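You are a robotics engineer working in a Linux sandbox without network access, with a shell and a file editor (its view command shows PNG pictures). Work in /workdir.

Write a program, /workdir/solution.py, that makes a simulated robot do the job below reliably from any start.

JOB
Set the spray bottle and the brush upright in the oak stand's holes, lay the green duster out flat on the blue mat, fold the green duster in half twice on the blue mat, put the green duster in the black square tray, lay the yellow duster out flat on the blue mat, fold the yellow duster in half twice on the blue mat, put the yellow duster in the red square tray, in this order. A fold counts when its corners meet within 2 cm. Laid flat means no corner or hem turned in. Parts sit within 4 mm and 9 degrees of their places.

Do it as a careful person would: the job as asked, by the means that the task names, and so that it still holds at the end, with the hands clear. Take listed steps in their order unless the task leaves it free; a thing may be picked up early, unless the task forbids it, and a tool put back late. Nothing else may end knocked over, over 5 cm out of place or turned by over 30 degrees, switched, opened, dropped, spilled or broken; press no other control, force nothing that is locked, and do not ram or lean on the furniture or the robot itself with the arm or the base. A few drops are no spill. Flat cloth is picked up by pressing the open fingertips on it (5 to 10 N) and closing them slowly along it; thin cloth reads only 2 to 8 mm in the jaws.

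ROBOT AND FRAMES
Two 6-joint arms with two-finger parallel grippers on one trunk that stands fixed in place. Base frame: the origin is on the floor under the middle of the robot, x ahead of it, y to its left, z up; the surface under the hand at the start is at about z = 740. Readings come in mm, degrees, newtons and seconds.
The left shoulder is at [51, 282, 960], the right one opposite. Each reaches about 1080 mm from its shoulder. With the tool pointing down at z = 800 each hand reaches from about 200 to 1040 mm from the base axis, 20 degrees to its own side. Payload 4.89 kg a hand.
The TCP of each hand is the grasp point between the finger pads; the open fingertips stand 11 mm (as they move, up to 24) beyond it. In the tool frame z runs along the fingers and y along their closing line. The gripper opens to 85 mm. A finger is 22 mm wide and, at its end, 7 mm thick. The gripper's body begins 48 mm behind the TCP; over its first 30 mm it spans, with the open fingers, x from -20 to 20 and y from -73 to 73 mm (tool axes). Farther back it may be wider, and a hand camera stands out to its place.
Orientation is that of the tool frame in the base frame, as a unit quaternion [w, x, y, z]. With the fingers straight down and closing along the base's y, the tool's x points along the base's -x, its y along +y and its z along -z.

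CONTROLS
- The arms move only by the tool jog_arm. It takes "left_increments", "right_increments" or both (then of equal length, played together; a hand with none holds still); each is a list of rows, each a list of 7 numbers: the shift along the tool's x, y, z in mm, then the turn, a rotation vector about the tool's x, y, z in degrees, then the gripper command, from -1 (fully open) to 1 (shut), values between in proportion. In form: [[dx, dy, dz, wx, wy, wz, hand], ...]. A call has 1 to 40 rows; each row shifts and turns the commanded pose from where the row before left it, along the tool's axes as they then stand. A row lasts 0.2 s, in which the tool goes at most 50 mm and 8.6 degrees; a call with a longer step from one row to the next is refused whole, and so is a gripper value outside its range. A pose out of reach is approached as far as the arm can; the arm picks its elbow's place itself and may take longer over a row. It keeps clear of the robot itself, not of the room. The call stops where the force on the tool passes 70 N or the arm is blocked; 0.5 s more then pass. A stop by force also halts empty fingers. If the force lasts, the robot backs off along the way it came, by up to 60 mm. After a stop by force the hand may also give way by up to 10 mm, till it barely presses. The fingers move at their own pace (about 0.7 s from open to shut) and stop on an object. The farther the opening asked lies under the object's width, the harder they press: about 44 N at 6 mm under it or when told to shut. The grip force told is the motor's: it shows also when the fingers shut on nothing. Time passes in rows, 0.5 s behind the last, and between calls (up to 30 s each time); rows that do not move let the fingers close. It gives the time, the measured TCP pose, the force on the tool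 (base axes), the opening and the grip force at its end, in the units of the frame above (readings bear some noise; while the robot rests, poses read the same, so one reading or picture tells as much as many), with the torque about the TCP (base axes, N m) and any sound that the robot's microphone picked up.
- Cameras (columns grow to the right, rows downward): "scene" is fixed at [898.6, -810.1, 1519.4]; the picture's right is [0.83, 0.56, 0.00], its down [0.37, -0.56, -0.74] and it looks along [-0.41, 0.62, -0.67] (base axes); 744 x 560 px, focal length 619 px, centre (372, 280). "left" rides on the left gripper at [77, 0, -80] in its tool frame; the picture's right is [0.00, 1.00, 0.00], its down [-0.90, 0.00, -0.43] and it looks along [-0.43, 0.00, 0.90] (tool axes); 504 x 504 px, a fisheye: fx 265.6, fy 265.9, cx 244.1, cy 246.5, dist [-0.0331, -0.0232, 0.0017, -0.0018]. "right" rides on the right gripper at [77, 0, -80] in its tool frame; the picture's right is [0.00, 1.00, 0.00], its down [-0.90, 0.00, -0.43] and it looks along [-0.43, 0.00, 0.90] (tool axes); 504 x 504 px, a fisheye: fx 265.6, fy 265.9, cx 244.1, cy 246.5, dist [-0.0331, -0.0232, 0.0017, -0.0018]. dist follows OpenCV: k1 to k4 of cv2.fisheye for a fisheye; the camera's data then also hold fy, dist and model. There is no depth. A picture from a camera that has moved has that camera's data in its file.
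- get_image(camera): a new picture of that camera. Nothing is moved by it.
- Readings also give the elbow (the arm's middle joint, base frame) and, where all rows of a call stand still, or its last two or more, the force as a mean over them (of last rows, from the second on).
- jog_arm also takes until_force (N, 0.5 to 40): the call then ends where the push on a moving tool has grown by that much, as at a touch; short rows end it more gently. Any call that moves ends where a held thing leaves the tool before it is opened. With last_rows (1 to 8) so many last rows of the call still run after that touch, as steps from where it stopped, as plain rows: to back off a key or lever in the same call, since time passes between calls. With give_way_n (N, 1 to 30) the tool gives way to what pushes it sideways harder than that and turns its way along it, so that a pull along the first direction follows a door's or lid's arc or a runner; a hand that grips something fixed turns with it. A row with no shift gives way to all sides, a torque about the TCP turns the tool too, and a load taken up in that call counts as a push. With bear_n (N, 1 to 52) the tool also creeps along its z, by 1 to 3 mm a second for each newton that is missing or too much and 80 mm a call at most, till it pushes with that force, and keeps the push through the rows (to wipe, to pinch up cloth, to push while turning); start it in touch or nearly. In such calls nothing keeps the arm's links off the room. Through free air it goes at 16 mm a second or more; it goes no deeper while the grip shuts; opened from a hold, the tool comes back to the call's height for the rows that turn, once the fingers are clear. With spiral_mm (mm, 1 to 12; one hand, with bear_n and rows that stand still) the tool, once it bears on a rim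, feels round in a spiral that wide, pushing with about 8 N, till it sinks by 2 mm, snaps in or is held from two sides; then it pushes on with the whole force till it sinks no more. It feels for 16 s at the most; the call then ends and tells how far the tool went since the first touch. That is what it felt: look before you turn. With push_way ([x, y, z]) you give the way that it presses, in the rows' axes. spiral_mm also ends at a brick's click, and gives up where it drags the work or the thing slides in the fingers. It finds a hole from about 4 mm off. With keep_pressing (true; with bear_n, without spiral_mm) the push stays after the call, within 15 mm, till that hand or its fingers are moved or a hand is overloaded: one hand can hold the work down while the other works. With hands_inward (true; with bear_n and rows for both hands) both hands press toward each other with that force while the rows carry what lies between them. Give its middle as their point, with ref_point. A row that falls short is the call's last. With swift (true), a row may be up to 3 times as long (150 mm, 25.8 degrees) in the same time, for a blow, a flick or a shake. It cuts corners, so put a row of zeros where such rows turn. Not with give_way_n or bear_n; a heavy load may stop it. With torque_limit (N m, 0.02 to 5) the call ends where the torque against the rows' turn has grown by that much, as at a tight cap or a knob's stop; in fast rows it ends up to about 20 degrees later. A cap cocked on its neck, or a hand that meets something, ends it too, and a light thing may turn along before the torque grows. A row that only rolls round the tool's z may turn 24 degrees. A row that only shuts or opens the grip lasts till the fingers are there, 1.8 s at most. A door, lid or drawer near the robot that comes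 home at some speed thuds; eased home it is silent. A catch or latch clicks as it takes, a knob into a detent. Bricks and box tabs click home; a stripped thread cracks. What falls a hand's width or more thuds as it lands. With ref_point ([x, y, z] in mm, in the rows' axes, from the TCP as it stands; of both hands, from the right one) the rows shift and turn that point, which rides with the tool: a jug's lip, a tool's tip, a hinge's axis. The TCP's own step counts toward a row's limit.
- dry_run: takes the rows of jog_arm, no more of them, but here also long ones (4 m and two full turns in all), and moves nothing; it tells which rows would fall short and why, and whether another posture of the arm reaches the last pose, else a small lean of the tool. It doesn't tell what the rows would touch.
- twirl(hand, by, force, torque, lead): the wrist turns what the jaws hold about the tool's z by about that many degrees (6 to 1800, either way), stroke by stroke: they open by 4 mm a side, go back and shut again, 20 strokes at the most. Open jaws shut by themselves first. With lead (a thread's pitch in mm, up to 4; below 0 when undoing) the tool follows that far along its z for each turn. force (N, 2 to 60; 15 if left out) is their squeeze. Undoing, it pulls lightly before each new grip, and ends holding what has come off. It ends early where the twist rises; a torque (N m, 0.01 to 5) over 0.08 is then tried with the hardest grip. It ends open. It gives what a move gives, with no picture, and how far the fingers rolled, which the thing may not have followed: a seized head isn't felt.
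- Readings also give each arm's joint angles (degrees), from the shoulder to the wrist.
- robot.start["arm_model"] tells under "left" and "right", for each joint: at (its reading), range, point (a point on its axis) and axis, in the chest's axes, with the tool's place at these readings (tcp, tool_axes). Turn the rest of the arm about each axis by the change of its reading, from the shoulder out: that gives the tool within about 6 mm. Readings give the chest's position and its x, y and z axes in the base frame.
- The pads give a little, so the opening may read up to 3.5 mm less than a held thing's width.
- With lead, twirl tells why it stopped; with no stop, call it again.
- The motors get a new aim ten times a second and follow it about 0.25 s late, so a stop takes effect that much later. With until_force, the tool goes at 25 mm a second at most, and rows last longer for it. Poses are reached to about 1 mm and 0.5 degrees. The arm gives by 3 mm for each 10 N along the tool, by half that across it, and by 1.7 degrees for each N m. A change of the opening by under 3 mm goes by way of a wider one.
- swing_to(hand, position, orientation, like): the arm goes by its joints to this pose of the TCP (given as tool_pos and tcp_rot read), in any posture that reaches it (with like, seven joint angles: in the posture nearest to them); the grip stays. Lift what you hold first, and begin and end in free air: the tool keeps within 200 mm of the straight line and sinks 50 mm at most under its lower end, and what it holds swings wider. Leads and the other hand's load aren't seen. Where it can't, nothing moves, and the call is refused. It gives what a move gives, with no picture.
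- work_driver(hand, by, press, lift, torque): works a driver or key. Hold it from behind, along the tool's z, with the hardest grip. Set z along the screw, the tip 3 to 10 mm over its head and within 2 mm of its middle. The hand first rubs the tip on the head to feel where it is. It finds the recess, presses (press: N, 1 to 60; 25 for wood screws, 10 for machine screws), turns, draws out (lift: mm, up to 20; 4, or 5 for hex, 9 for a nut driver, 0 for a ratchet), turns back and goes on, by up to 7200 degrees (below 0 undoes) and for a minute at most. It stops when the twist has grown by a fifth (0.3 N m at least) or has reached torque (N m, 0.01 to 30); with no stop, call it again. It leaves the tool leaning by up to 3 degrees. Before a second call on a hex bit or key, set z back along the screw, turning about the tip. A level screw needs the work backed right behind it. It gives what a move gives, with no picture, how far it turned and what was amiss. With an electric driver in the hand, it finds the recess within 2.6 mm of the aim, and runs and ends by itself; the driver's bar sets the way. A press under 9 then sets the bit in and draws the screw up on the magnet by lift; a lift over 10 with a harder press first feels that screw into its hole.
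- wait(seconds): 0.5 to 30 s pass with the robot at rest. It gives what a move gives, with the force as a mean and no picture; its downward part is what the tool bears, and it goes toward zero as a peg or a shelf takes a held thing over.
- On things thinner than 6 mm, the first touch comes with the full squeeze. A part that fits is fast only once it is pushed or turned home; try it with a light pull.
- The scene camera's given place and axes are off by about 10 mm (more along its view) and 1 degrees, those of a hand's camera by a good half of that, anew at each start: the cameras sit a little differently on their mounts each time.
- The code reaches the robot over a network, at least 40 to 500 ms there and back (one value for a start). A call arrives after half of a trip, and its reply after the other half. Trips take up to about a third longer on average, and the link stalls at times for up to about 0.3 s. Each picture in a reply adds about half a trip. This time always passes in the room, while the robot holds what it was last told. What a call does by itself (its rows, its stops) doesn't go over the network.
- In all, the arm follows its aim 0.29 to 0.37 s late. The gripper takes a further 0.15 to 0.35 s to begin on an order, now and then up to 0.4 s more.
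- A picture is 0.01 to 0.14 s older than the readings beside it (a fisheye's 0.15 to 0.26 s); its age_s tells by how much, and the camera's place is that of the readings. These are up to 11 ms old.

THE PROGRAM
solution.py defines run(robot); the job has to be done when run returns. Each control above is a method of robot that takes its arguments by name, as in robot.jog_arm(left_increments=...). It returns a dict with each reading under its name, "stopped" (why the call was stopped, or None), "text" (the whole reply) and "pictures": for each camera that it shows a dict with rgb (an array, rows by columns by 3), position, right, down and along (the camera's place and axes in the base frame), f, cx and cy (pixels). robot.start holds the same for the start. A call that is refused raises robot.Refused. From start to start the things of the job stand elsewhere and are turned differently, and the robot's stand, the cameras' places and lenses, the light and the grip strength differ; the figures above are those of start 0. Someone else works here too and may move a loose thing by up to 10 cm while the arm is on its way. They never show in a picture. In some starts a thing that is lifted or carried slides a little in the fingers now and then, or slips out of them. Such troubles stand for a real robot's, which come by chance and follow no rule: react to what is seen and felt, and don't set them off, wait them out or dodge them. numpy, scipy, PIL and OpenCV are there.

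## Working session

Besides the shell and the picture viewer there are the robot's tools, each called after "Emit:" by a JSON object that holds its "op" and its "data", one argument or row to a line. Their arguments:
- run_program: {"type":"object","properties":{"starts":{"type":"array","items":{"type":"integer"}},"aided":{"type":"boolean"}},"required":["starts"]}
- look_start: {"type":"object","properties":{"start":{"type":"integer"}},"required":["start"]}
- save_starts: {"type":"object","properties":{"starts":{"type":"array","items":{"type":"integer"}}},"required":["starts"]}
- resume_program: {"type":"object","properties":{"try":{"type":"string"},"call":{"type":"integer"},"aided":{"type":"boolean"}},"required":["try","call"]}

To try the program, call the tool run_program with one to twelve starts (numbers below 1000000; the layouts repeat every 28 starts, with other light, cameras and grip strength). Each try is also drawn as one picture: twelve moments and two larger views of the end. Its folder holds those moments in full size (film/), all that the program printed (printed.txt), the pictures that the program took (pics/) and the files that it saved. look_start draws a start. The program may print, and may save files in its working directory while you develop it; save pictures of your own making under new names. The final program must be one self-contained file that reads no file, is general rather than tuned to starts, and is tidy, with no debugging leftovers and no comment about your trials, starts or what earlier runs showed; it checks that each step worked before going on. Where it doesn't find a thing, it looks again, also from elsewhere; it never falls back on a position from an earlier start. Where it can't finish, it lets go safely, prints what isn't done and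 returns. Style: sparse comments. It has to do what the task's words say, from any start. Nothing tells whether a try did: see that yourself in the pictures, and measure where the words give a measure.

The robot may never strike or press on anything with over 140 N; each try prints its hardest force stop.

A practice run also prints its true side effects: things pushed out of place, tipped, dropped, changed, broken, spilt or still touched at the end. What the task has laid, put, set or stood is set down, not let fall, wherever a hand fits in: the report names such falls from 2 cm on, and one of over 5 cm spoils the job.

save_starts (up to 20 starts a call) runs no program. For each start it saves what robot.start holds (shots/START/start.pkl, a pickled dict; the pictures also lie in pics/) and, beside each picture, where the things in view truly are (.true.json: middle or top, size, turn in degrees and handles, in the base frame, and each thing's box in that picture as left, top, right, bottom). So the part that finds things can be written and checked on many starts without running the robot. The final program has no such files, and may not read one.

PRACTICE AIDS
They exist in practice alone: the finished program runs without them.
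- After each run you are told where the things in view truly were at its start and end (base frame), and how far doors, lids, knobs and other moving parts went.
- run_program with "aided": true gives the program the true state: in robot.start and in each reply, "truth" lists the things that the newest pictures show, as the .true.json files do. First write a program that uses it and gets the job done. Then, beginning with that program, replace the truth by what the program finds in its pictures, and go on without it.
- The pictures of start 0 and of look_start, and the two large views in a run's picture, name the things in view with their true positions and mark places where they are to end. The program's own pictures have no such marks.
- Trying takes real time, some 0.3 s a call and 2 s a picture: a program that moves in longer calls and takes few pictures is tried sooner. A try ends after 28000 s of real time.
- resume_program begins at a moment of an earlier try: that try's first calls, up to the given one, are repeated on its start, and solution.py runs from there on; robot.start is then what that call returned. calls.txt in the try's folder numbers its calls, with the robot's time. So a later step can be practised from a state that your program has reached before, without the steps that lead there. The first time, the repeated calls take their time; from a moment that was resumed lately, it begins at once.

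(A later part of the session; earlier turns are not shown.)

View /workdir/v/m.png

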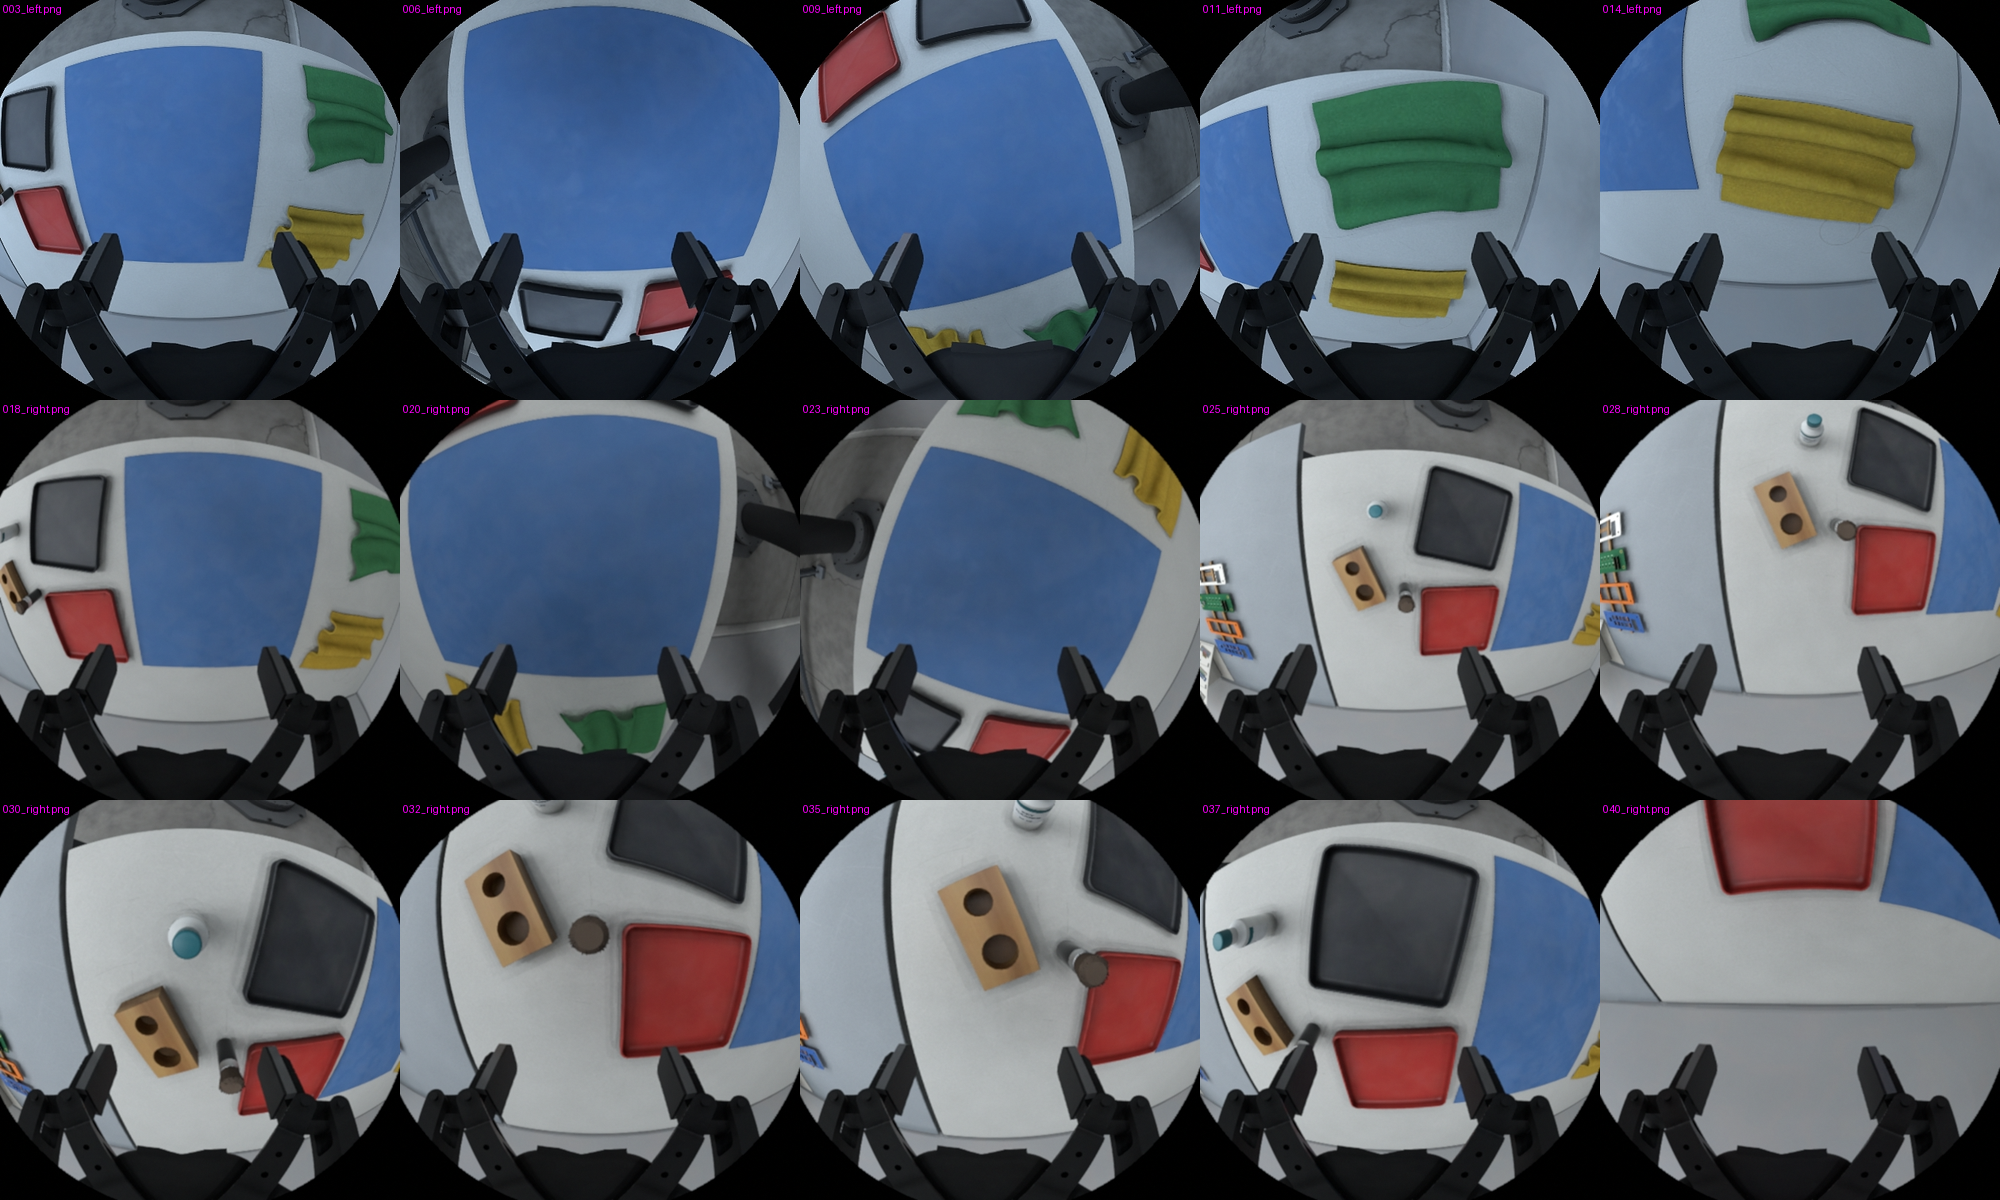

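```bash
cd /workdir; ls; ls dev runs; cat dev/xlib.py
```

```text
dev
pics
runs
shots
solution.py
start0
v
dev:
cam.py
e1.py
e2.py
e3.py
e4.py
e5.py
e6.py
e7.py
mont.py
xlib.py

runs:
003_start0
004_start0
005_start0
006_start0
007_start0
007_start12
008_start1
008_start19
009_start0
009_start1
009_start13
009_start18
009_start23
009_start3
import time, json, pickle
import numpy as np, cv2
from scipy.spatial.transform import Rotation as Rot
from PIL import Image
np.set_printoptions(precision=1, suppress=True, linewidth=200)
DOWN = np.diag([-1., 1., -1.])
def rz(a): return Rot.from_euler('z', a, degrees=True).as_matrix()
def rv(v): return Rot.from_rotvec(np.asarray(v, float), degrees=True).as_matrix()
def ori(yaw=0, pitch=0, roll=0):
    """pitch>0: fingers lean toward +x (before yaw); roll>0: fingers lean toward +y."""
    return rz(yaw) @ rv([0, -pitch, 0]) @ rv([roll, 0, 0]) @ DOWN
def gcmd(w): return float(np.clip(1 - 2 * w / 85., -1, 1))
class X:
    def __init__(s, robot):
        s.r = robot; s.last = robot.start; s.n = 0; s.truth = {}
        s.state = dict(robot.start)
        s.w = {h: (85 if robot.start[h + '_grip_width'] > 80 else (0 if robot.start[h + '_finger_force'] > 10 else robot.start[h + '_grip_width'])) for h in ('left', 'right')}
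        s.note(robot.start)
    def note(s, r):
        s.last = r; s.state.update(r)
        tr = r.get('truth')
        if tr:
            for t in (tr['things'] if isinstance(tr, dict) else tr): s.truth[t['name']] = t
        return r
    def pose(s, h):
        q = s.state[h + '_tcp_rot']
        return np.array(s.state[h + '_tool_pos'], float), Rot.from_quat([q[1], q[2], q[3], q[0]]).as_matrix()
    def show(s, tag, hs=('left', 'right')):
        o = f'{tag}: t={s.state["t"]} '
        for h in hs:
            o += f'| {h[0]} {s.state[h+"_tool_pos"]} F{s.state[h+"_ft_force"]} w{s.state[h+"_grip_width"]} g{s.state[h+"_finger_force"]} '
        print(o, s.last.get('stopped') or '', flush=True)
    def path(s, plans, step=40, turn=8, tag='', **kw):
        """plans: hand -> list of (p, R, w); equal lengths; None keeps"""
        hs = list(plans); cur = {h: (*s.pose(h), s.w[h]) for h in hs}; rows = {h: [] for h in hs}
        for k in range(len(plans[hs[0]])):
            n = 1; tg = {}
            for h in hs:
                e = plans[h][k]; p, R, w = e[:3]; p0, R0, w0 = cur[h]
                p = p0 if p is None else np.array(p, float); R = R0 if R is None else R; w = w0 if w is None else w
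                r = Rot.from_matrix(R0.T @ R).as_rotvec(degrees=True); tg[h] = (p, R, w, r)
                n = max(n, int(np.ceil(np.linalg.norm(p - p0) / step)), int(np.ceil(np.linalg.norm(r) / turn)), e[3] if len(e) > 3 else 1)
            for h in hs:
                p, R, w, r = tg[h]; p0, R0, w0 = cur[h]
                for i in range(n):
                    Ri = R0 @ rv(r * i / n)
                    rows[h].append([*map(float, Ri.T @ (p - p0) / n), *map(float, r / n), gcmd(w0 + (w - w0) * (i + 1) / n)])
                cur[h] = (p, R, w)
        N = len(rows[hs[0]])
        for a in range(0, N, 40):
            r = s.note(s.r.jog_arm(**{h + '_increments': rows[h][a:a + 40] for h in hs}, **kw))
            if r['stopped']: break
        for h in hs: s.w[h] = cur[h][2]
        s.show(tag, hs)
        return r
    def go(s, h, p=None, R=None, w=None, n=1, **kw): return s.path({h: [(p, R, w, n)]}, **kw)
    def pic(s, cam, tag=''):
        r = s.note(s.r.get_image(camera=cam)); p = r['pictures'][cam]
        s.n += 1
        with open(f'p{s.n:02d}_{cam}_{tag}.pkl', 'wb') as f: pickle.dump((p, {k: v for k, v in s.state.items() if k != 'pictures'}), f)
        return p
    def cloth(s, name):
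        t = s.truth[name + ' duster']; print('   ', name, t.get('centre'), t.get('corners'), t.get('top_z'), flush=True)
        return np.array(t['corners'])
def tip(w): return float(np.interp(w, [0, 20, 35, 50, 70, 85], [24, 23.7, 22.5, 20.3, 16, 11]))
def unit(v): v = np.asarray(v, float); return v / np.linalg.norm(v)
def ang(v): return float(np.degrees(np.arctan2(v[1], v[0])))
def wrap(a, m=360): return (a + m / 2) % m - m / 2
def P3(xy, z): return np.array([xy[0], xy[1], z], float)
def pinch(x, G, zs=746, force=7, n=10, high=45, to=0):
    """G: hand -> (xy, R, w)"""
    x.path({h: [(P3(p, zs + high) - R[:, 2] * tip(w), R, w)] for h, (p, R, w) in G.items()}, tag='above')
    x.path({h: [(P3(p, zs + 4) - R[:, 2] * tip(w), R, w)] for h, (p, R, w) in G.items()}, step=20, tag='near')
    x.path({h: [(None, None, None, 5)] for h in G}, bear_n=force, tag='bear')
    x.path({h: [(None, None, to, n), (None, None, to, 3)] for h in G}, bear_n=force, tag='close')
def unpinch(x, G, force=5, n=10):
    x.path({h: [(None, None, None, 5)] for h in G}, bear_n=force, tag='bear')
    x.path({h: [(None, None, w, n)] for h, w in G.items()}, bear_n=force, tag='open')
def rel(x, hs, d, **kw):
    return x.path({h: [(x.pose(h)[0] + d, None, None)] for h in hs}, **kw)
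def yaw_for(h, d):
    """yaw so that the jaws close along d, camera on the arm's outer or near side"""
    a = ang(d) - 90
    pref = -45 if h == 'left' else 45
    return pref + wrap(a - pref, 180)
def scoop(x, G, w=40, s=32, zs=746, force=7, n=6, high=45):
    """G: hand -> (edge point, inward direction); inner finger stays put s inside the edge"""
    O = {h: ori(yaw_for(h, d)) for h, (p, d) in G.items()}
    c = {h: p + d * (s - w / 2) for h, (p, d) in G.items()}
    x.path({h: [(P3(c[h], zs + high + tip(w)), O[h], w), (P3(c[h], zs + 4 + tip(w)), O[h], w, 4)] for h in G}, tag='near')
    x.path({h: [(None, None, None, 4)] for h in G}, bear_n=force, tag='bear')
    x.path({h: [(P3(p + d * (s - 2), x.pose(h)[0][2]), O[h], 0, n), (None, None, 0, 3)] for h, (p, d) in G.items()}, bear_n=force, tag='close')
def order(c):
    """near-right, far-right, far-left, near-left"""
    m = c.mean(0); return np.array([c[np.argmax((c - m)[:, :2] @ d)] for d in ([-1, -1], [1, -1], [1, 1], [-1, 1])])
B = ('left', 'right')
PARK = {'left': [450, 400, 1000], 'right': [380, -560, 1000]}
def park(x, hs=B): x.path({h: [(PARK[h], ori(0), None)] for h in hs}, step=50)
def look(x, name, cams=()):
    x.pic('scene')
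    for c in cams: x.pic(c)
    return order(x.cloth(name))[:, :2]
def release(x, D, w=40, up=70):
    """D: hand -> direction in which the jaws' middle moves as they open"""
    x.path({h: [(x.pose(h)[0] + P3(d * (w / 2 - 2), 0), None, w, 4), (x.pose(h)[0] + P3(d * (w / 2 - 2), up), None, w, 4)] for h, d in D.items()}, tag='release')
def arc(a, b, h, n=16, t0=0, t1=1):
    return [(a + (b - a) * (1 - np.cos(np.pi * t)) / 2 + [0, 0, h * np.sin(np.pi * t)], None, 0) for t in np.linspace(t0, t1, n + 1)[1:]]
def flatten(x, name, goal):
    c = look(x, name)
    u = unit(c[3] - c[0]); v = np.array([u[1], -u[0]])
    x.path({'left': [(P3(c[3], 880), ori(-90), 40)], 'right': [(P3(c[0], 880), ori(90), 40)]})
    scoop(x, {'left': (c[3] - u * 20, v), 'right': (c[0] + u * 20, v)})
    L = np.linalg.norm(x.pose('left')[0] - x.pose('right')[0])
    m = (x.pose('left')[0] + x.pose('right')[0]) / 2
    if m[0] < goal[0] + 70:
        rel(x, B, [(goal[0] + 70 - m[0]) * .5, 0, 80], step=20)
    else: rel(x, B, [0, 0, 40], step=20)
    x.path({h: [([goal[0] + dx, goal[1] + s * L / 2, z], ori(-90 * s), 0) for dx, z in ((80, 850), (25, 795), (0, 774))] for h, s in (('left', 1), ('right', -1))}, step=15)
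    release(x, {h: np.array([-1., 0]) for h in B})
def fold1(x, name, back=30, z=780):
    c = look(x, name, ['left'])
    u = unit(c[3] - c[0]); v = np.array([u[1], -u[0]])
    scoop(x, {'left': (c[3] - u * 20, v), 'right': (c[0] + u * 20, v)})
    st = {h: x.pose(h)[0] for h in B}
    L = np.linalg.norm(st['left'] - st['right'])
    e = unit(c[2] - c[1]); m = (c[2] + c[1]) / 2 - v * back
    ends = {'left': m + e * L / 2, 'right': m - e * L / 2}
    x.path({h: arc(st[h], P3(ends[h], z), 80) for h in B})
    x.pic('left'); x.pic('right'); x.cloth(name)
    release(x, {h: v for h in B})
    x.pic('left'); x.pic('right'); x.cloth(name)
def arm(h, p, R):
    """stretch of the arm (817 = straight) and the first wrist joint's place"""
    s = 1 if h == 'left' else -1
    base = np.array([60, 420 * s, 960.]); W = p - 242 * R[:, 2]; d = W - base
    r = np.hypot(d[0], d[1]); th = np.arctan2(d[1], d[0]) + s * np.arcsin(min(1, 133.5 / r))
    f = np.array([np.cos(th), np.sin(th), 0]); n = np.array([-f[1], f[0], 0])
    a5 = unit(np.cross(R[:, 2], n))
    w1 = W - 100 * a5 + s * 127 * n
    return np.hypot((w1 - base) @ f, w1[2] - 960), w1
def lean(R, d, a): return rv(np.array([d[1], -d[0], 0]) * a) @ R
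def low(R, w):
    """from the TCP to the lowest part of the fingertips"""
    return R @ np.array([-11 * np.clip(R[2, 0] / .03, -1, 1), 0, tip(w)])
def scoop2(x, G, w=40, s=32, zs=746, force=7, n=6, high=45, wall=None):
    O = {}; c = {}
    for h, (p, d) in G.items():
        R0 = ori(yaw_for(h, d)); c[h] = p + d * (s - w / 2); side = np.array([-d[1], d[0]])
        for a in sorted(range(-35, 36, 5), key=abs):
            R = lean(R0, side, a); ok = True
            for q, z in ((c[h], zs + high), (c[h], zs), (p + d * s, zs)):
                st, w1 = arm(h, P3(q, z) - R[:, 2] * tip(w), R)
                ok &= st < 800 and (wall is None or w1[1] < wall - 90)
            if ok: break
        O[h] = R; print('   lean', h, a, st, w1)
    def at(h, q, z): t = P3(q, z) - O[h][:, 2] * tip(w); t[2] = z - low(O[h], w)[2]; return t
    x.path({h: [(at(h, c[h], zs + high), O[h], w), (at(h, c[h], zs + 4), O[h], w, 4)] for h in G}, tag='near')
    x.path({h: [(None, None, None, 4)] for h in G}, bear_n=force, tag='bear')
    x.path({h: [(x.pose(h)[0] + P3(d * (w / 2 - 2), 0), O[h], 0, n), (None, None, 0, 3)] for h, (p, d) in G.items()}, bear_n=force, tag='close')
def tipof(x, h): p, R = x.pose(h); return p + R[:, 2] * 24
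def tp(h, t, R, w=0, d=(1, 0)):
    for a in range(0, 50, 3):
        R1 = lean(R, d, a)
        if arm(h, t - R1[:, 2] * 24, R1)[0] < 800: break
    return (t - R1[:, 2] * 24, R1, w)
def layout(x, name, mat):
    c = look(x, name)
    u = unit(c[3] - c[0]); v = np.array([u[1], -u[0]])
    x.path({'left': [([c[3][0], mat[1] + 350, 900], ori(-90), 40)], 'right': [([c[0][0] - 60, c[0][1] - 100, 880], ori(90), 40)]})
    scoop2(x, {'left': (c[3] - u * 20, v), 'right': (c[0] + u * 20, v)}, wall=mat[1] + 600)
    look(x, name, B)
    t = {h: tipof(x, h) for h in B}; R = {h: x.pose(h)[1] for h in B}
    L = np.linalg.norm(t['left'] - t['right']); S = {'left': 1, 'right': -1}
    x0 = mat[0] - 208 + 30; y = mat[1] - .25 * mat[1]
    x.path({h: [(t[h] + [0, 0, 30] - R[h][:, 2] * 24, R[h], 0), (t[h] + [30, -60, 150] - R[h][:, 2] * 24, R[h], 0), (t[h] + [30, -140, 250] - R[h][:, 2] * 24, R[h], 0),
                tp(h, np.array([x0 - 40, y + S[h] * L / 2, 990]), ori(-90 * S[h]))] for h in B}, step=25)
    look(x, name)
    x.path({h: [tp(h, np.array([x0 + dx, y + S[h] * L / 2, z]), ori(-90 * S[h])) for dx, z in ((-30, 965), (30, 930), (120, 840), (190, 775), (222, 750))] for h in B}, step=15)
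    look(x, name)
    release(x, {h: np.array([1., 0]) for h in B})
def fold1(x, name, back=30, z=780):
    c = look(x, name, ['left'])
    u = unit(c[2] - c[1]); v = -np.array([u[1], -u[0]])
    scoop2(x, {'left': (c[2] - u * 20, v), 'right': (c[1] + u * 20, v)})
    st = {h: tipof(x, h) for h in B}; R = {h: x.pose(h)[1] for h in B}
    L = np.linalg.norm(st['left'] - st['right'])
    e = unit(c[3] - c[0]); m = (c[3] + c[0]) / 2 - v * back
    ends = {'left': m + e * L / 2, 'right': m - e * L / 2}
    x.path({h: arc(st[h] - R[h][:, 2] * 24, P3(ends[h], z - 24) - R[h][:, 2] * 24, 80) for h in B})
    x.pic('left'); x.pic('right'); x.cloth(name)
    release(x, {h: v for h in B})
    x.pic('left'); x.pic('right'); x.cloth(name)
def fold2(x, name):
    park(x, ['right'])
    c = look(x, name)
    a = (c[2] + c[3]) / 2; b = (c[0] + c[1]) / 2; v = unit(b - a)
    scoop2(x, {'left': (a, v)}, w=50, s=40, zs=752)
    st = x.pose('left')[0]; en = P3(b - v * 36, 790)
    x.path({'left': arc(st, en, 75)}); look(x, name, ['left'])
    release(x, {'left': v}, w=50, up=90)
    c = look(x, name, ['left'])
    x.go('left', P3(c[0] + [-20, -70], 800), ori(45), 85); x.pic('left')
    x.go('left', P3(c[0] + [-20, -70], 900))
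def stow(x, name, tray):
    park(x, ['left'])
    c = look(x, name)
    a = (c[2] + c[3]) / 2; b = (c[0] + c[1]) / 2; v = unit(b - a); L = np.linalg.norm(b - a)
    x.go('right', P3(a, 900), ori(0), 60)
    scoop2(x, {'right': (a, v)}, w=60, s=45, zs=764)
    look(x, name, ['right'])
    p = x.pose('right')[0]
    x.path({'right': [(p + P3(v * 10, 40), None, 0), (p + P3(v * 50, 130), None, 0)]}, step=15)
    look(x, name, ['right'])
    T = np.array(tray['top'][:2]); a = wrap(tray['yaw'], 90); d = rz(a)[:2, :2] @ [0, -1.]
    g = T - d * (L / 2 - 43); R = ori(a)
    x.path({'right': [(P3(g + d * 95, 895), R, 0), (P3(g + d * 90, 860), R, 0), (P3(g + d * 50, 825), R, 0), (P3(g, 785), R, 0)]}, step=15)
    look(x, name, ['right'])
    release(x, {'right': -d}, w=60, up=100)
    look(x, name, ['right'])
```

```bash
cd /workdir; cat dev/cam.py; cat dev/mont.py; cat dev/e7.py; cat dev/e6.py; ls runs/009_start1
```

```text
import numpy as np, cv2, pickle
def project(p, X):
    X = np.asarray(X, float); d = X - p['position']
    a, b, c = d @ p['right'], d @ p['down'], d @ p['along']
    if p.get('model') == 'fisheye':
        r = np.hypot(a, b) + 1e-9; th = np.arctan2(r, c); k = p['dist']
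        td = th * (1 + k[0] * th**2 + k[1] * th**4 + k[2] * th**6 + k[3] * th**8)
        return np.stack([p['cx'] + p['f'] * td * a / r, p['cy'] + p['fy'] * td * b / r], -1)
    return np.stack([p['cx'] + p['f'] * a / c, p['cy'] + p['f'] * b / c], -1)
def ortho(p, x0, x1, y0, y1, z, res=1.):
    xs = np.arange(x1, x0, -res); ys = np.arange(y1, y0, -res)
    X = np.stack([*np.meshgrid(xs, ys, indexing='ij'), np.full((len(xs), len(ys)), z)], -1)
    uv = project(p, X).astype(np.float32)
    return cv2.remap(p['rgb'], uv[..., 0], uv[..., 1], cv2.INTER_CUBIC)
import sys, glob, os
from PIL import Image, ImageDraw
# usage: mont.py rundir out cols [crop spec] names...
d = sorted(glob.glob(f'/workdir/runs/{sys.argv[1]}*'))[0]; out = sys.argv[2]; cols = int(sys.argv[3])
names = sys.argv[4:]
fs = sorted(f for f in glob.glob(d + '/pics/*.png') if not os.path.basename(f).startswith('000'))
S = int(os.environ.get('S', 500))
if names: fs = [f for f in fs if any(n in os.path.basename(f) for n in names)]
crop = {k: tuple(map(int, os.environ[k].split(','))) for k in ('scene', 'left', 'right') if k in os.environ}
M = Image.new('RGB', (S * cols, S * ((len(fs) + cols - 1) // cols)))
for i, f in enumerate(fs):
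    im = Image.open(f).convert('RGB')
    for k, c in crop.items():
        if k in os.path.basename(f): im = im.crop(c)
    k = S / max(im.size); im = im.resize((int(im.width * k), int(im.height * k)), Image.LANCZOS)
    ImageDraw.Draw(im).text((3, 3), os.path.basename(f), fill=(255, 0, 255))
    M.paste(im, (S * (i % cols), S * (i // cols)))
M.save(f'/workdir/v/{out}.png')
def camat(h, c, yaw, pitch=0):
    R = ori(yaw, pitch); return np.array(c, float) - R @ [77, 0, -80], R
def run(robot):
    x = X(robot)
    mat = np.array(x.truth['blue mat']['top'])
    json.dump(x.truth, open('truth.json', 'w'))
    def to(h, c, yaw, pitch, tag, z0=None):
        for a in range(pitch, 45, 3):
            p, R = camat(h, c, yaw, a)
            if arm(h, p, R)[0] < 805: break
        x.path({h: [(p, R, 85), (None, None, None, 2)]}, step=50, turn=8.5)
        q, Q = x.pose(h); e1 = q - p
        x.pic(h, tag); q, Q = x.pose(h)
        print('   err', tag, a, e1, q - p, Rot.from_matrix(Q @ R.T).as_rotvec(degrees=True))
    park(x, ['right'])
    for h, s in (('left', 1), ('right', -1)):
        to(h, [mat[0] - 120, mat[1] + 60 * s, 1080], 0, 0, 'cal')
        to(h, [mat[0] - 60, mat[1] + 60 * s, 960], -90 * s, 0, 'cal')
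        to(h, [mat[0] - 60, mat[1] - 30 * s, 1020], 70 * s, -15, 'cal')
        if h == 'left':
            g = x.truth['green duster']['centre']; to(h, [g[0] - 80, g[1] - 30, 1020], 0, 0, 'green')
            g = x.truth['yellow duster']['centre']; to(h, [g[0] - 120, g[1] - 30, 1020], 0, 0, 'yellow')
            park(x, ['left'])
    to('right', [mat[0] - 130, mat[1] - 430, 1130], 0, 0, 'over')
    to('right', [mat[0] - 0, mat[1] - 480, 1100], 0, 0, 'over')
    for n, z in (('spray bottle', 970), ('dusting brush', 970), ('oak stand', 970), ('duster tray black', 980), ('duster tray red', 980)):
        t = x.truth[n]; c = t.get('centre', t.get('top'))
        to('right', [c[0] - 20, c[1], z], 0, 0, n.split()[-1])
    for i in range(3):
        x.go('right', n=2, tag='still')
    x.note(robot.jog_arm(right_increments=[[0, 0, -40, 0, 0, 0, -1]] * 2)); x.show('up')
    x.note(robot.jog_arm(right_increments=[[0, 0, 40, 0, 0, 0, -1]] * 2)); x.show('down')
    x.note(robot.wait(seconds=1)); x.show('wait')
def run(robot):
    x = X(robot)
    print(arm('left', *x.pose('left')), arm('right', *x.pose('right')))
    mat = np.array(x.truth['blue mat']['top'])
    layout(x, 'green', mat)
    fold1(x, 'green')
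    fold2(x, 'green')
    stow(x, 'green', x.truth['duster tray black'])
calls.txt
film
film.png
p01_left_cal.pkl
p02_left_cal.pkl
p03_left_cal.pkl
p04_left_green.pkl
p05_left_yellow.pkl
p06_right_cal.pkl
p07_right_cal.pkl
p08_right_cal.pkl
p09_right_over.pkl
p10_right_over.pkl
p11_right_bottle.pkl
p12_right_brush.pkl
p13_right_stand.pkl
p14_right_black.pkl
p15_right_red.pkl
pics
printed.txt
solution.py
truth.json
```

```bash
cd /workdir/dev; S=380 python3 mont.py 009_start1 m 5; cat ../runs/009_start1/truth.json; cat ../runs/009_start1/printed.txt | cut -c1-220 | head -60
```

```text
{"oak stand": {"name": "oak stand", "centre": [843.0, -395.0, 756.0], "size": [110.0, 60.0, 32.0], "yaw": -157.0, "tilt": 0, "foot_top_z": [740.0, 772.0]}, "spray bottle": {"name": "spray bottle", "centre": [712.0, -357.0, 790.0], "size": [32.0, 32.0, 100.0], "yaw": 68.0, "tilt": 0, "foot_top_z": [740.0, 840.0]}, "dusting brush": {"name": "dusting brush", "centre": [867.0, -310.0, 780.0], "size": [29.0, 29.0, 81.0], "yaw": -89.0, "tilt": 0, "foot_top_z": [740.0, 821.0]}, "green duster": {"name": "green duster", "centre": [713.0, 480.0, 751.0], "corners": [[831.0, 372.0, 743.0], [794.0, 618.0, 743.0], [603.0, 592.0, 743.0], [635.0, 341.0, 743.0]], "top_z": 777.0}, "blue mat": {"name": "blue mat", "top": [835.0, 95.0, 742.0], "size": [336.0, 416.0], "yaw": -90.0}, "duster tray black": {"name": "duster tray black", "top": [724.0, -200.0, 744.0], "size": [164.0, 164.0], "yaw": -100.0}, "yellow duster": {"name": "yellow duster", "centre": [1002.0, 448.0, 753.0], "corners": [[1113.0, 553.0, 744.0], [937.0, 592.0, 744.0], [904.0, 342.0, 743.0], [1063.0, 302.0, 744.0]], "top_z": 778.0}, "duster tray red": {"name": "duster tray red", "top": [944.0, -188.0, 744.0], "size": [164.0, 164.0], "yaw": -87.0},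 "square tray": {"name": "square tray", "centre": [944.0, -188.0, 750.0], "size": [170.0, 170.0, 20.0], "yaw": -87.0, "tilt": 0, "foot_top_z": [740.0, 760.0]}}: t=2.6 | r [379.3, -558.3, 1000.7] F[0.4, -0.5, -0.6] w85.3 g0.1  
: t=4.9 | l [791.2, 155.8, 1000.3] F[0.4, 0.4, -0.1] w85.3 g0.2  
   err cal 0 [-0.8  0.8  0.3] [-0.8  0.8  0.3] [0. 0. 0.]
: t=8.7 | l [775.7, 77.5, 880.0] F[0.4, 0.1, 0.7] w85.3 g0.0  
   err cal 0 [ 0.7 -0.5  0. ] [ 0.7 -0.5  0. ] [0.2 0.2 0.1]
: t=14.1 | l [793.2, 116.0, 922.0] F[0.3, 0.5, 0.6] w85.3 g0.1  
   err cal -15 [-0.2  0.6 -0.8] [-0.2  0.6 -0.8] [-0.2 -0.1  0.1]
: t=17.6 | l [710.2, 449.9, 941.0] F[0.2, 0.0, -0.3] w85.3 g0.0  
   err green 0 [ 0.2 -0.1  1. ] [ 0.2 -0.1  1. ] [ 0.1 -0.2  0. ]
: t=20.4 | l [968.2, 418.8, 947.2] F[0.2, 0.5, -0.3] w85.3 g0.0  
   err yellow 6 [ 1.3  0.8 -1.3] [ 1.3  0.8 -1.3] [-0.   0.3  0.1]
: t=23.9 | l [447.6, 401.0, 999.5] F[-0.2, 0.1, -0.2] w85.3 g0.0  
: t=28.2 | r [793.3, 33.6, 998.7] F[0.4, 0.3, -0.1] w85.3 g0.1  
   err cal 0 [ 1.3 -1.4 -1.3] [ 1.3 -1.4 -1.3] [0. 0. 0.]
: t=32.0 | r [774.0, 111.9, 879.8] F[-0.4, 0.8, -0.1] w85.3 g0.0  
   err cal 0 [-1.  -0.1 -0.2] [-1.  -0.1 -0.2] [-0.2  0.2 -0.3]
: t=37.3 | r [793.5, 74.6, 923.0] F[0.0, 0.3, -0.5] w85.3 g0.1  
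   err cal -15 [0.1 0.  0.2] [0.1 0.  0.2] [ 0.2 -0.2  0.2]
: t=40.7 | r [781.7, -335.5, 1050.6] F[0.2, 0.4, -0.3] w85.3 g0.1  
   err over 0 [-0.3 -0.5  0.6] [-0.3 -0.5  0.6] [ 0.  -0.2  0. ]
: t=42.9 | r [912.8, -384.9, 1019.3] F[0.3, -0.1, 0.6] w85.3 g0.0  
   err over 0 [ 0.8  0.1 -0.7] [ 0.8  0.1 -0.7] [ 0.   0.  -0.1]
: t=45.3 | r [767.6, -356.4, 889.9] F[-0.6, -0.6, 0.1] w85.3 g0.0  
   err bottle 0 [-1.4  0.6 -0.1] [-1.4  0.6 -0.1] [ 0.   0.  -0.1]
: t=47.7 | r [924.6, -309.4, 889.4] F[0.5, -0.3, -0.5] w85.3 g0.0  
   err brush 0 [ 0.6  0.6 -0.6] [ 0.6  0.6 -0.6] [-0.1  0.2  0.5]
: t=49.7 | r [899.3, -395.4, 888.9] F[-0.1, -0.5, 0.7] w85.3 g0.0  
   err stand 0 [-0.7 -0.4 -1.1] [-0.7 -0.4 -1.1] [ 0.1  0.1 -0.1]
: t=52.3 | r [781.6, -198.7, 900.7] F[0.0, -0.1, -0.1] w85.3 g0.1  
   err black 0 [0.6 1.3 0.7] [0.6 1.3 0.7] [ 0.1  0.1 -0.1]
: t=55.1 | r [1030.1, -189.5, 950.7] F[0.8, 0.6, 0.1] w85.3 g0.0  
   err red 30 [-0.6 -1.5  1.5] [-0.6 -1.5  1.5] [ 0.  -0.  -0.1]
still: t=56.6 | r [1030.1, -189.4, 950.8] F[0.1, 1.2, -0.1] w85.3 g0.1  
still: t=58.0 | r [1030.1, -189.4, 950.8] F[0.1, 0.3, 0.0] w85.3 g0.1  
still: t=59.3 | r [1030.1, -189.4, 950.8] F[-0.3, -0.1, -0.1] w85.3 g0.1  
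up: t=60.7 | l [447.9, 400.9, 999.7] F[0.8, -0.1, -0.9] w85.3 g0.0 | r [990.1, -188.5, 1020.5] F[0.4, 0.4, 0.5] w85.3 g0.0  
down: t=62.0 | l [447.9, 401.0, 999.7] F[0.7, 0.5, 0.0] w85.3 g0.1 | r [1030.2, -188.4, 950.6] F[0.0, -0.5, -0.3] w85.3 g0.1  
wait: t=63.7 | l [448.0, 400.9, 999.7] F[0.3, -0.3, -0.3] w85.3 g0.1 | r [1030.1, -188.6, 950.3] F[0.1, 0.3, 0.0] w85.3 g0.1  
```

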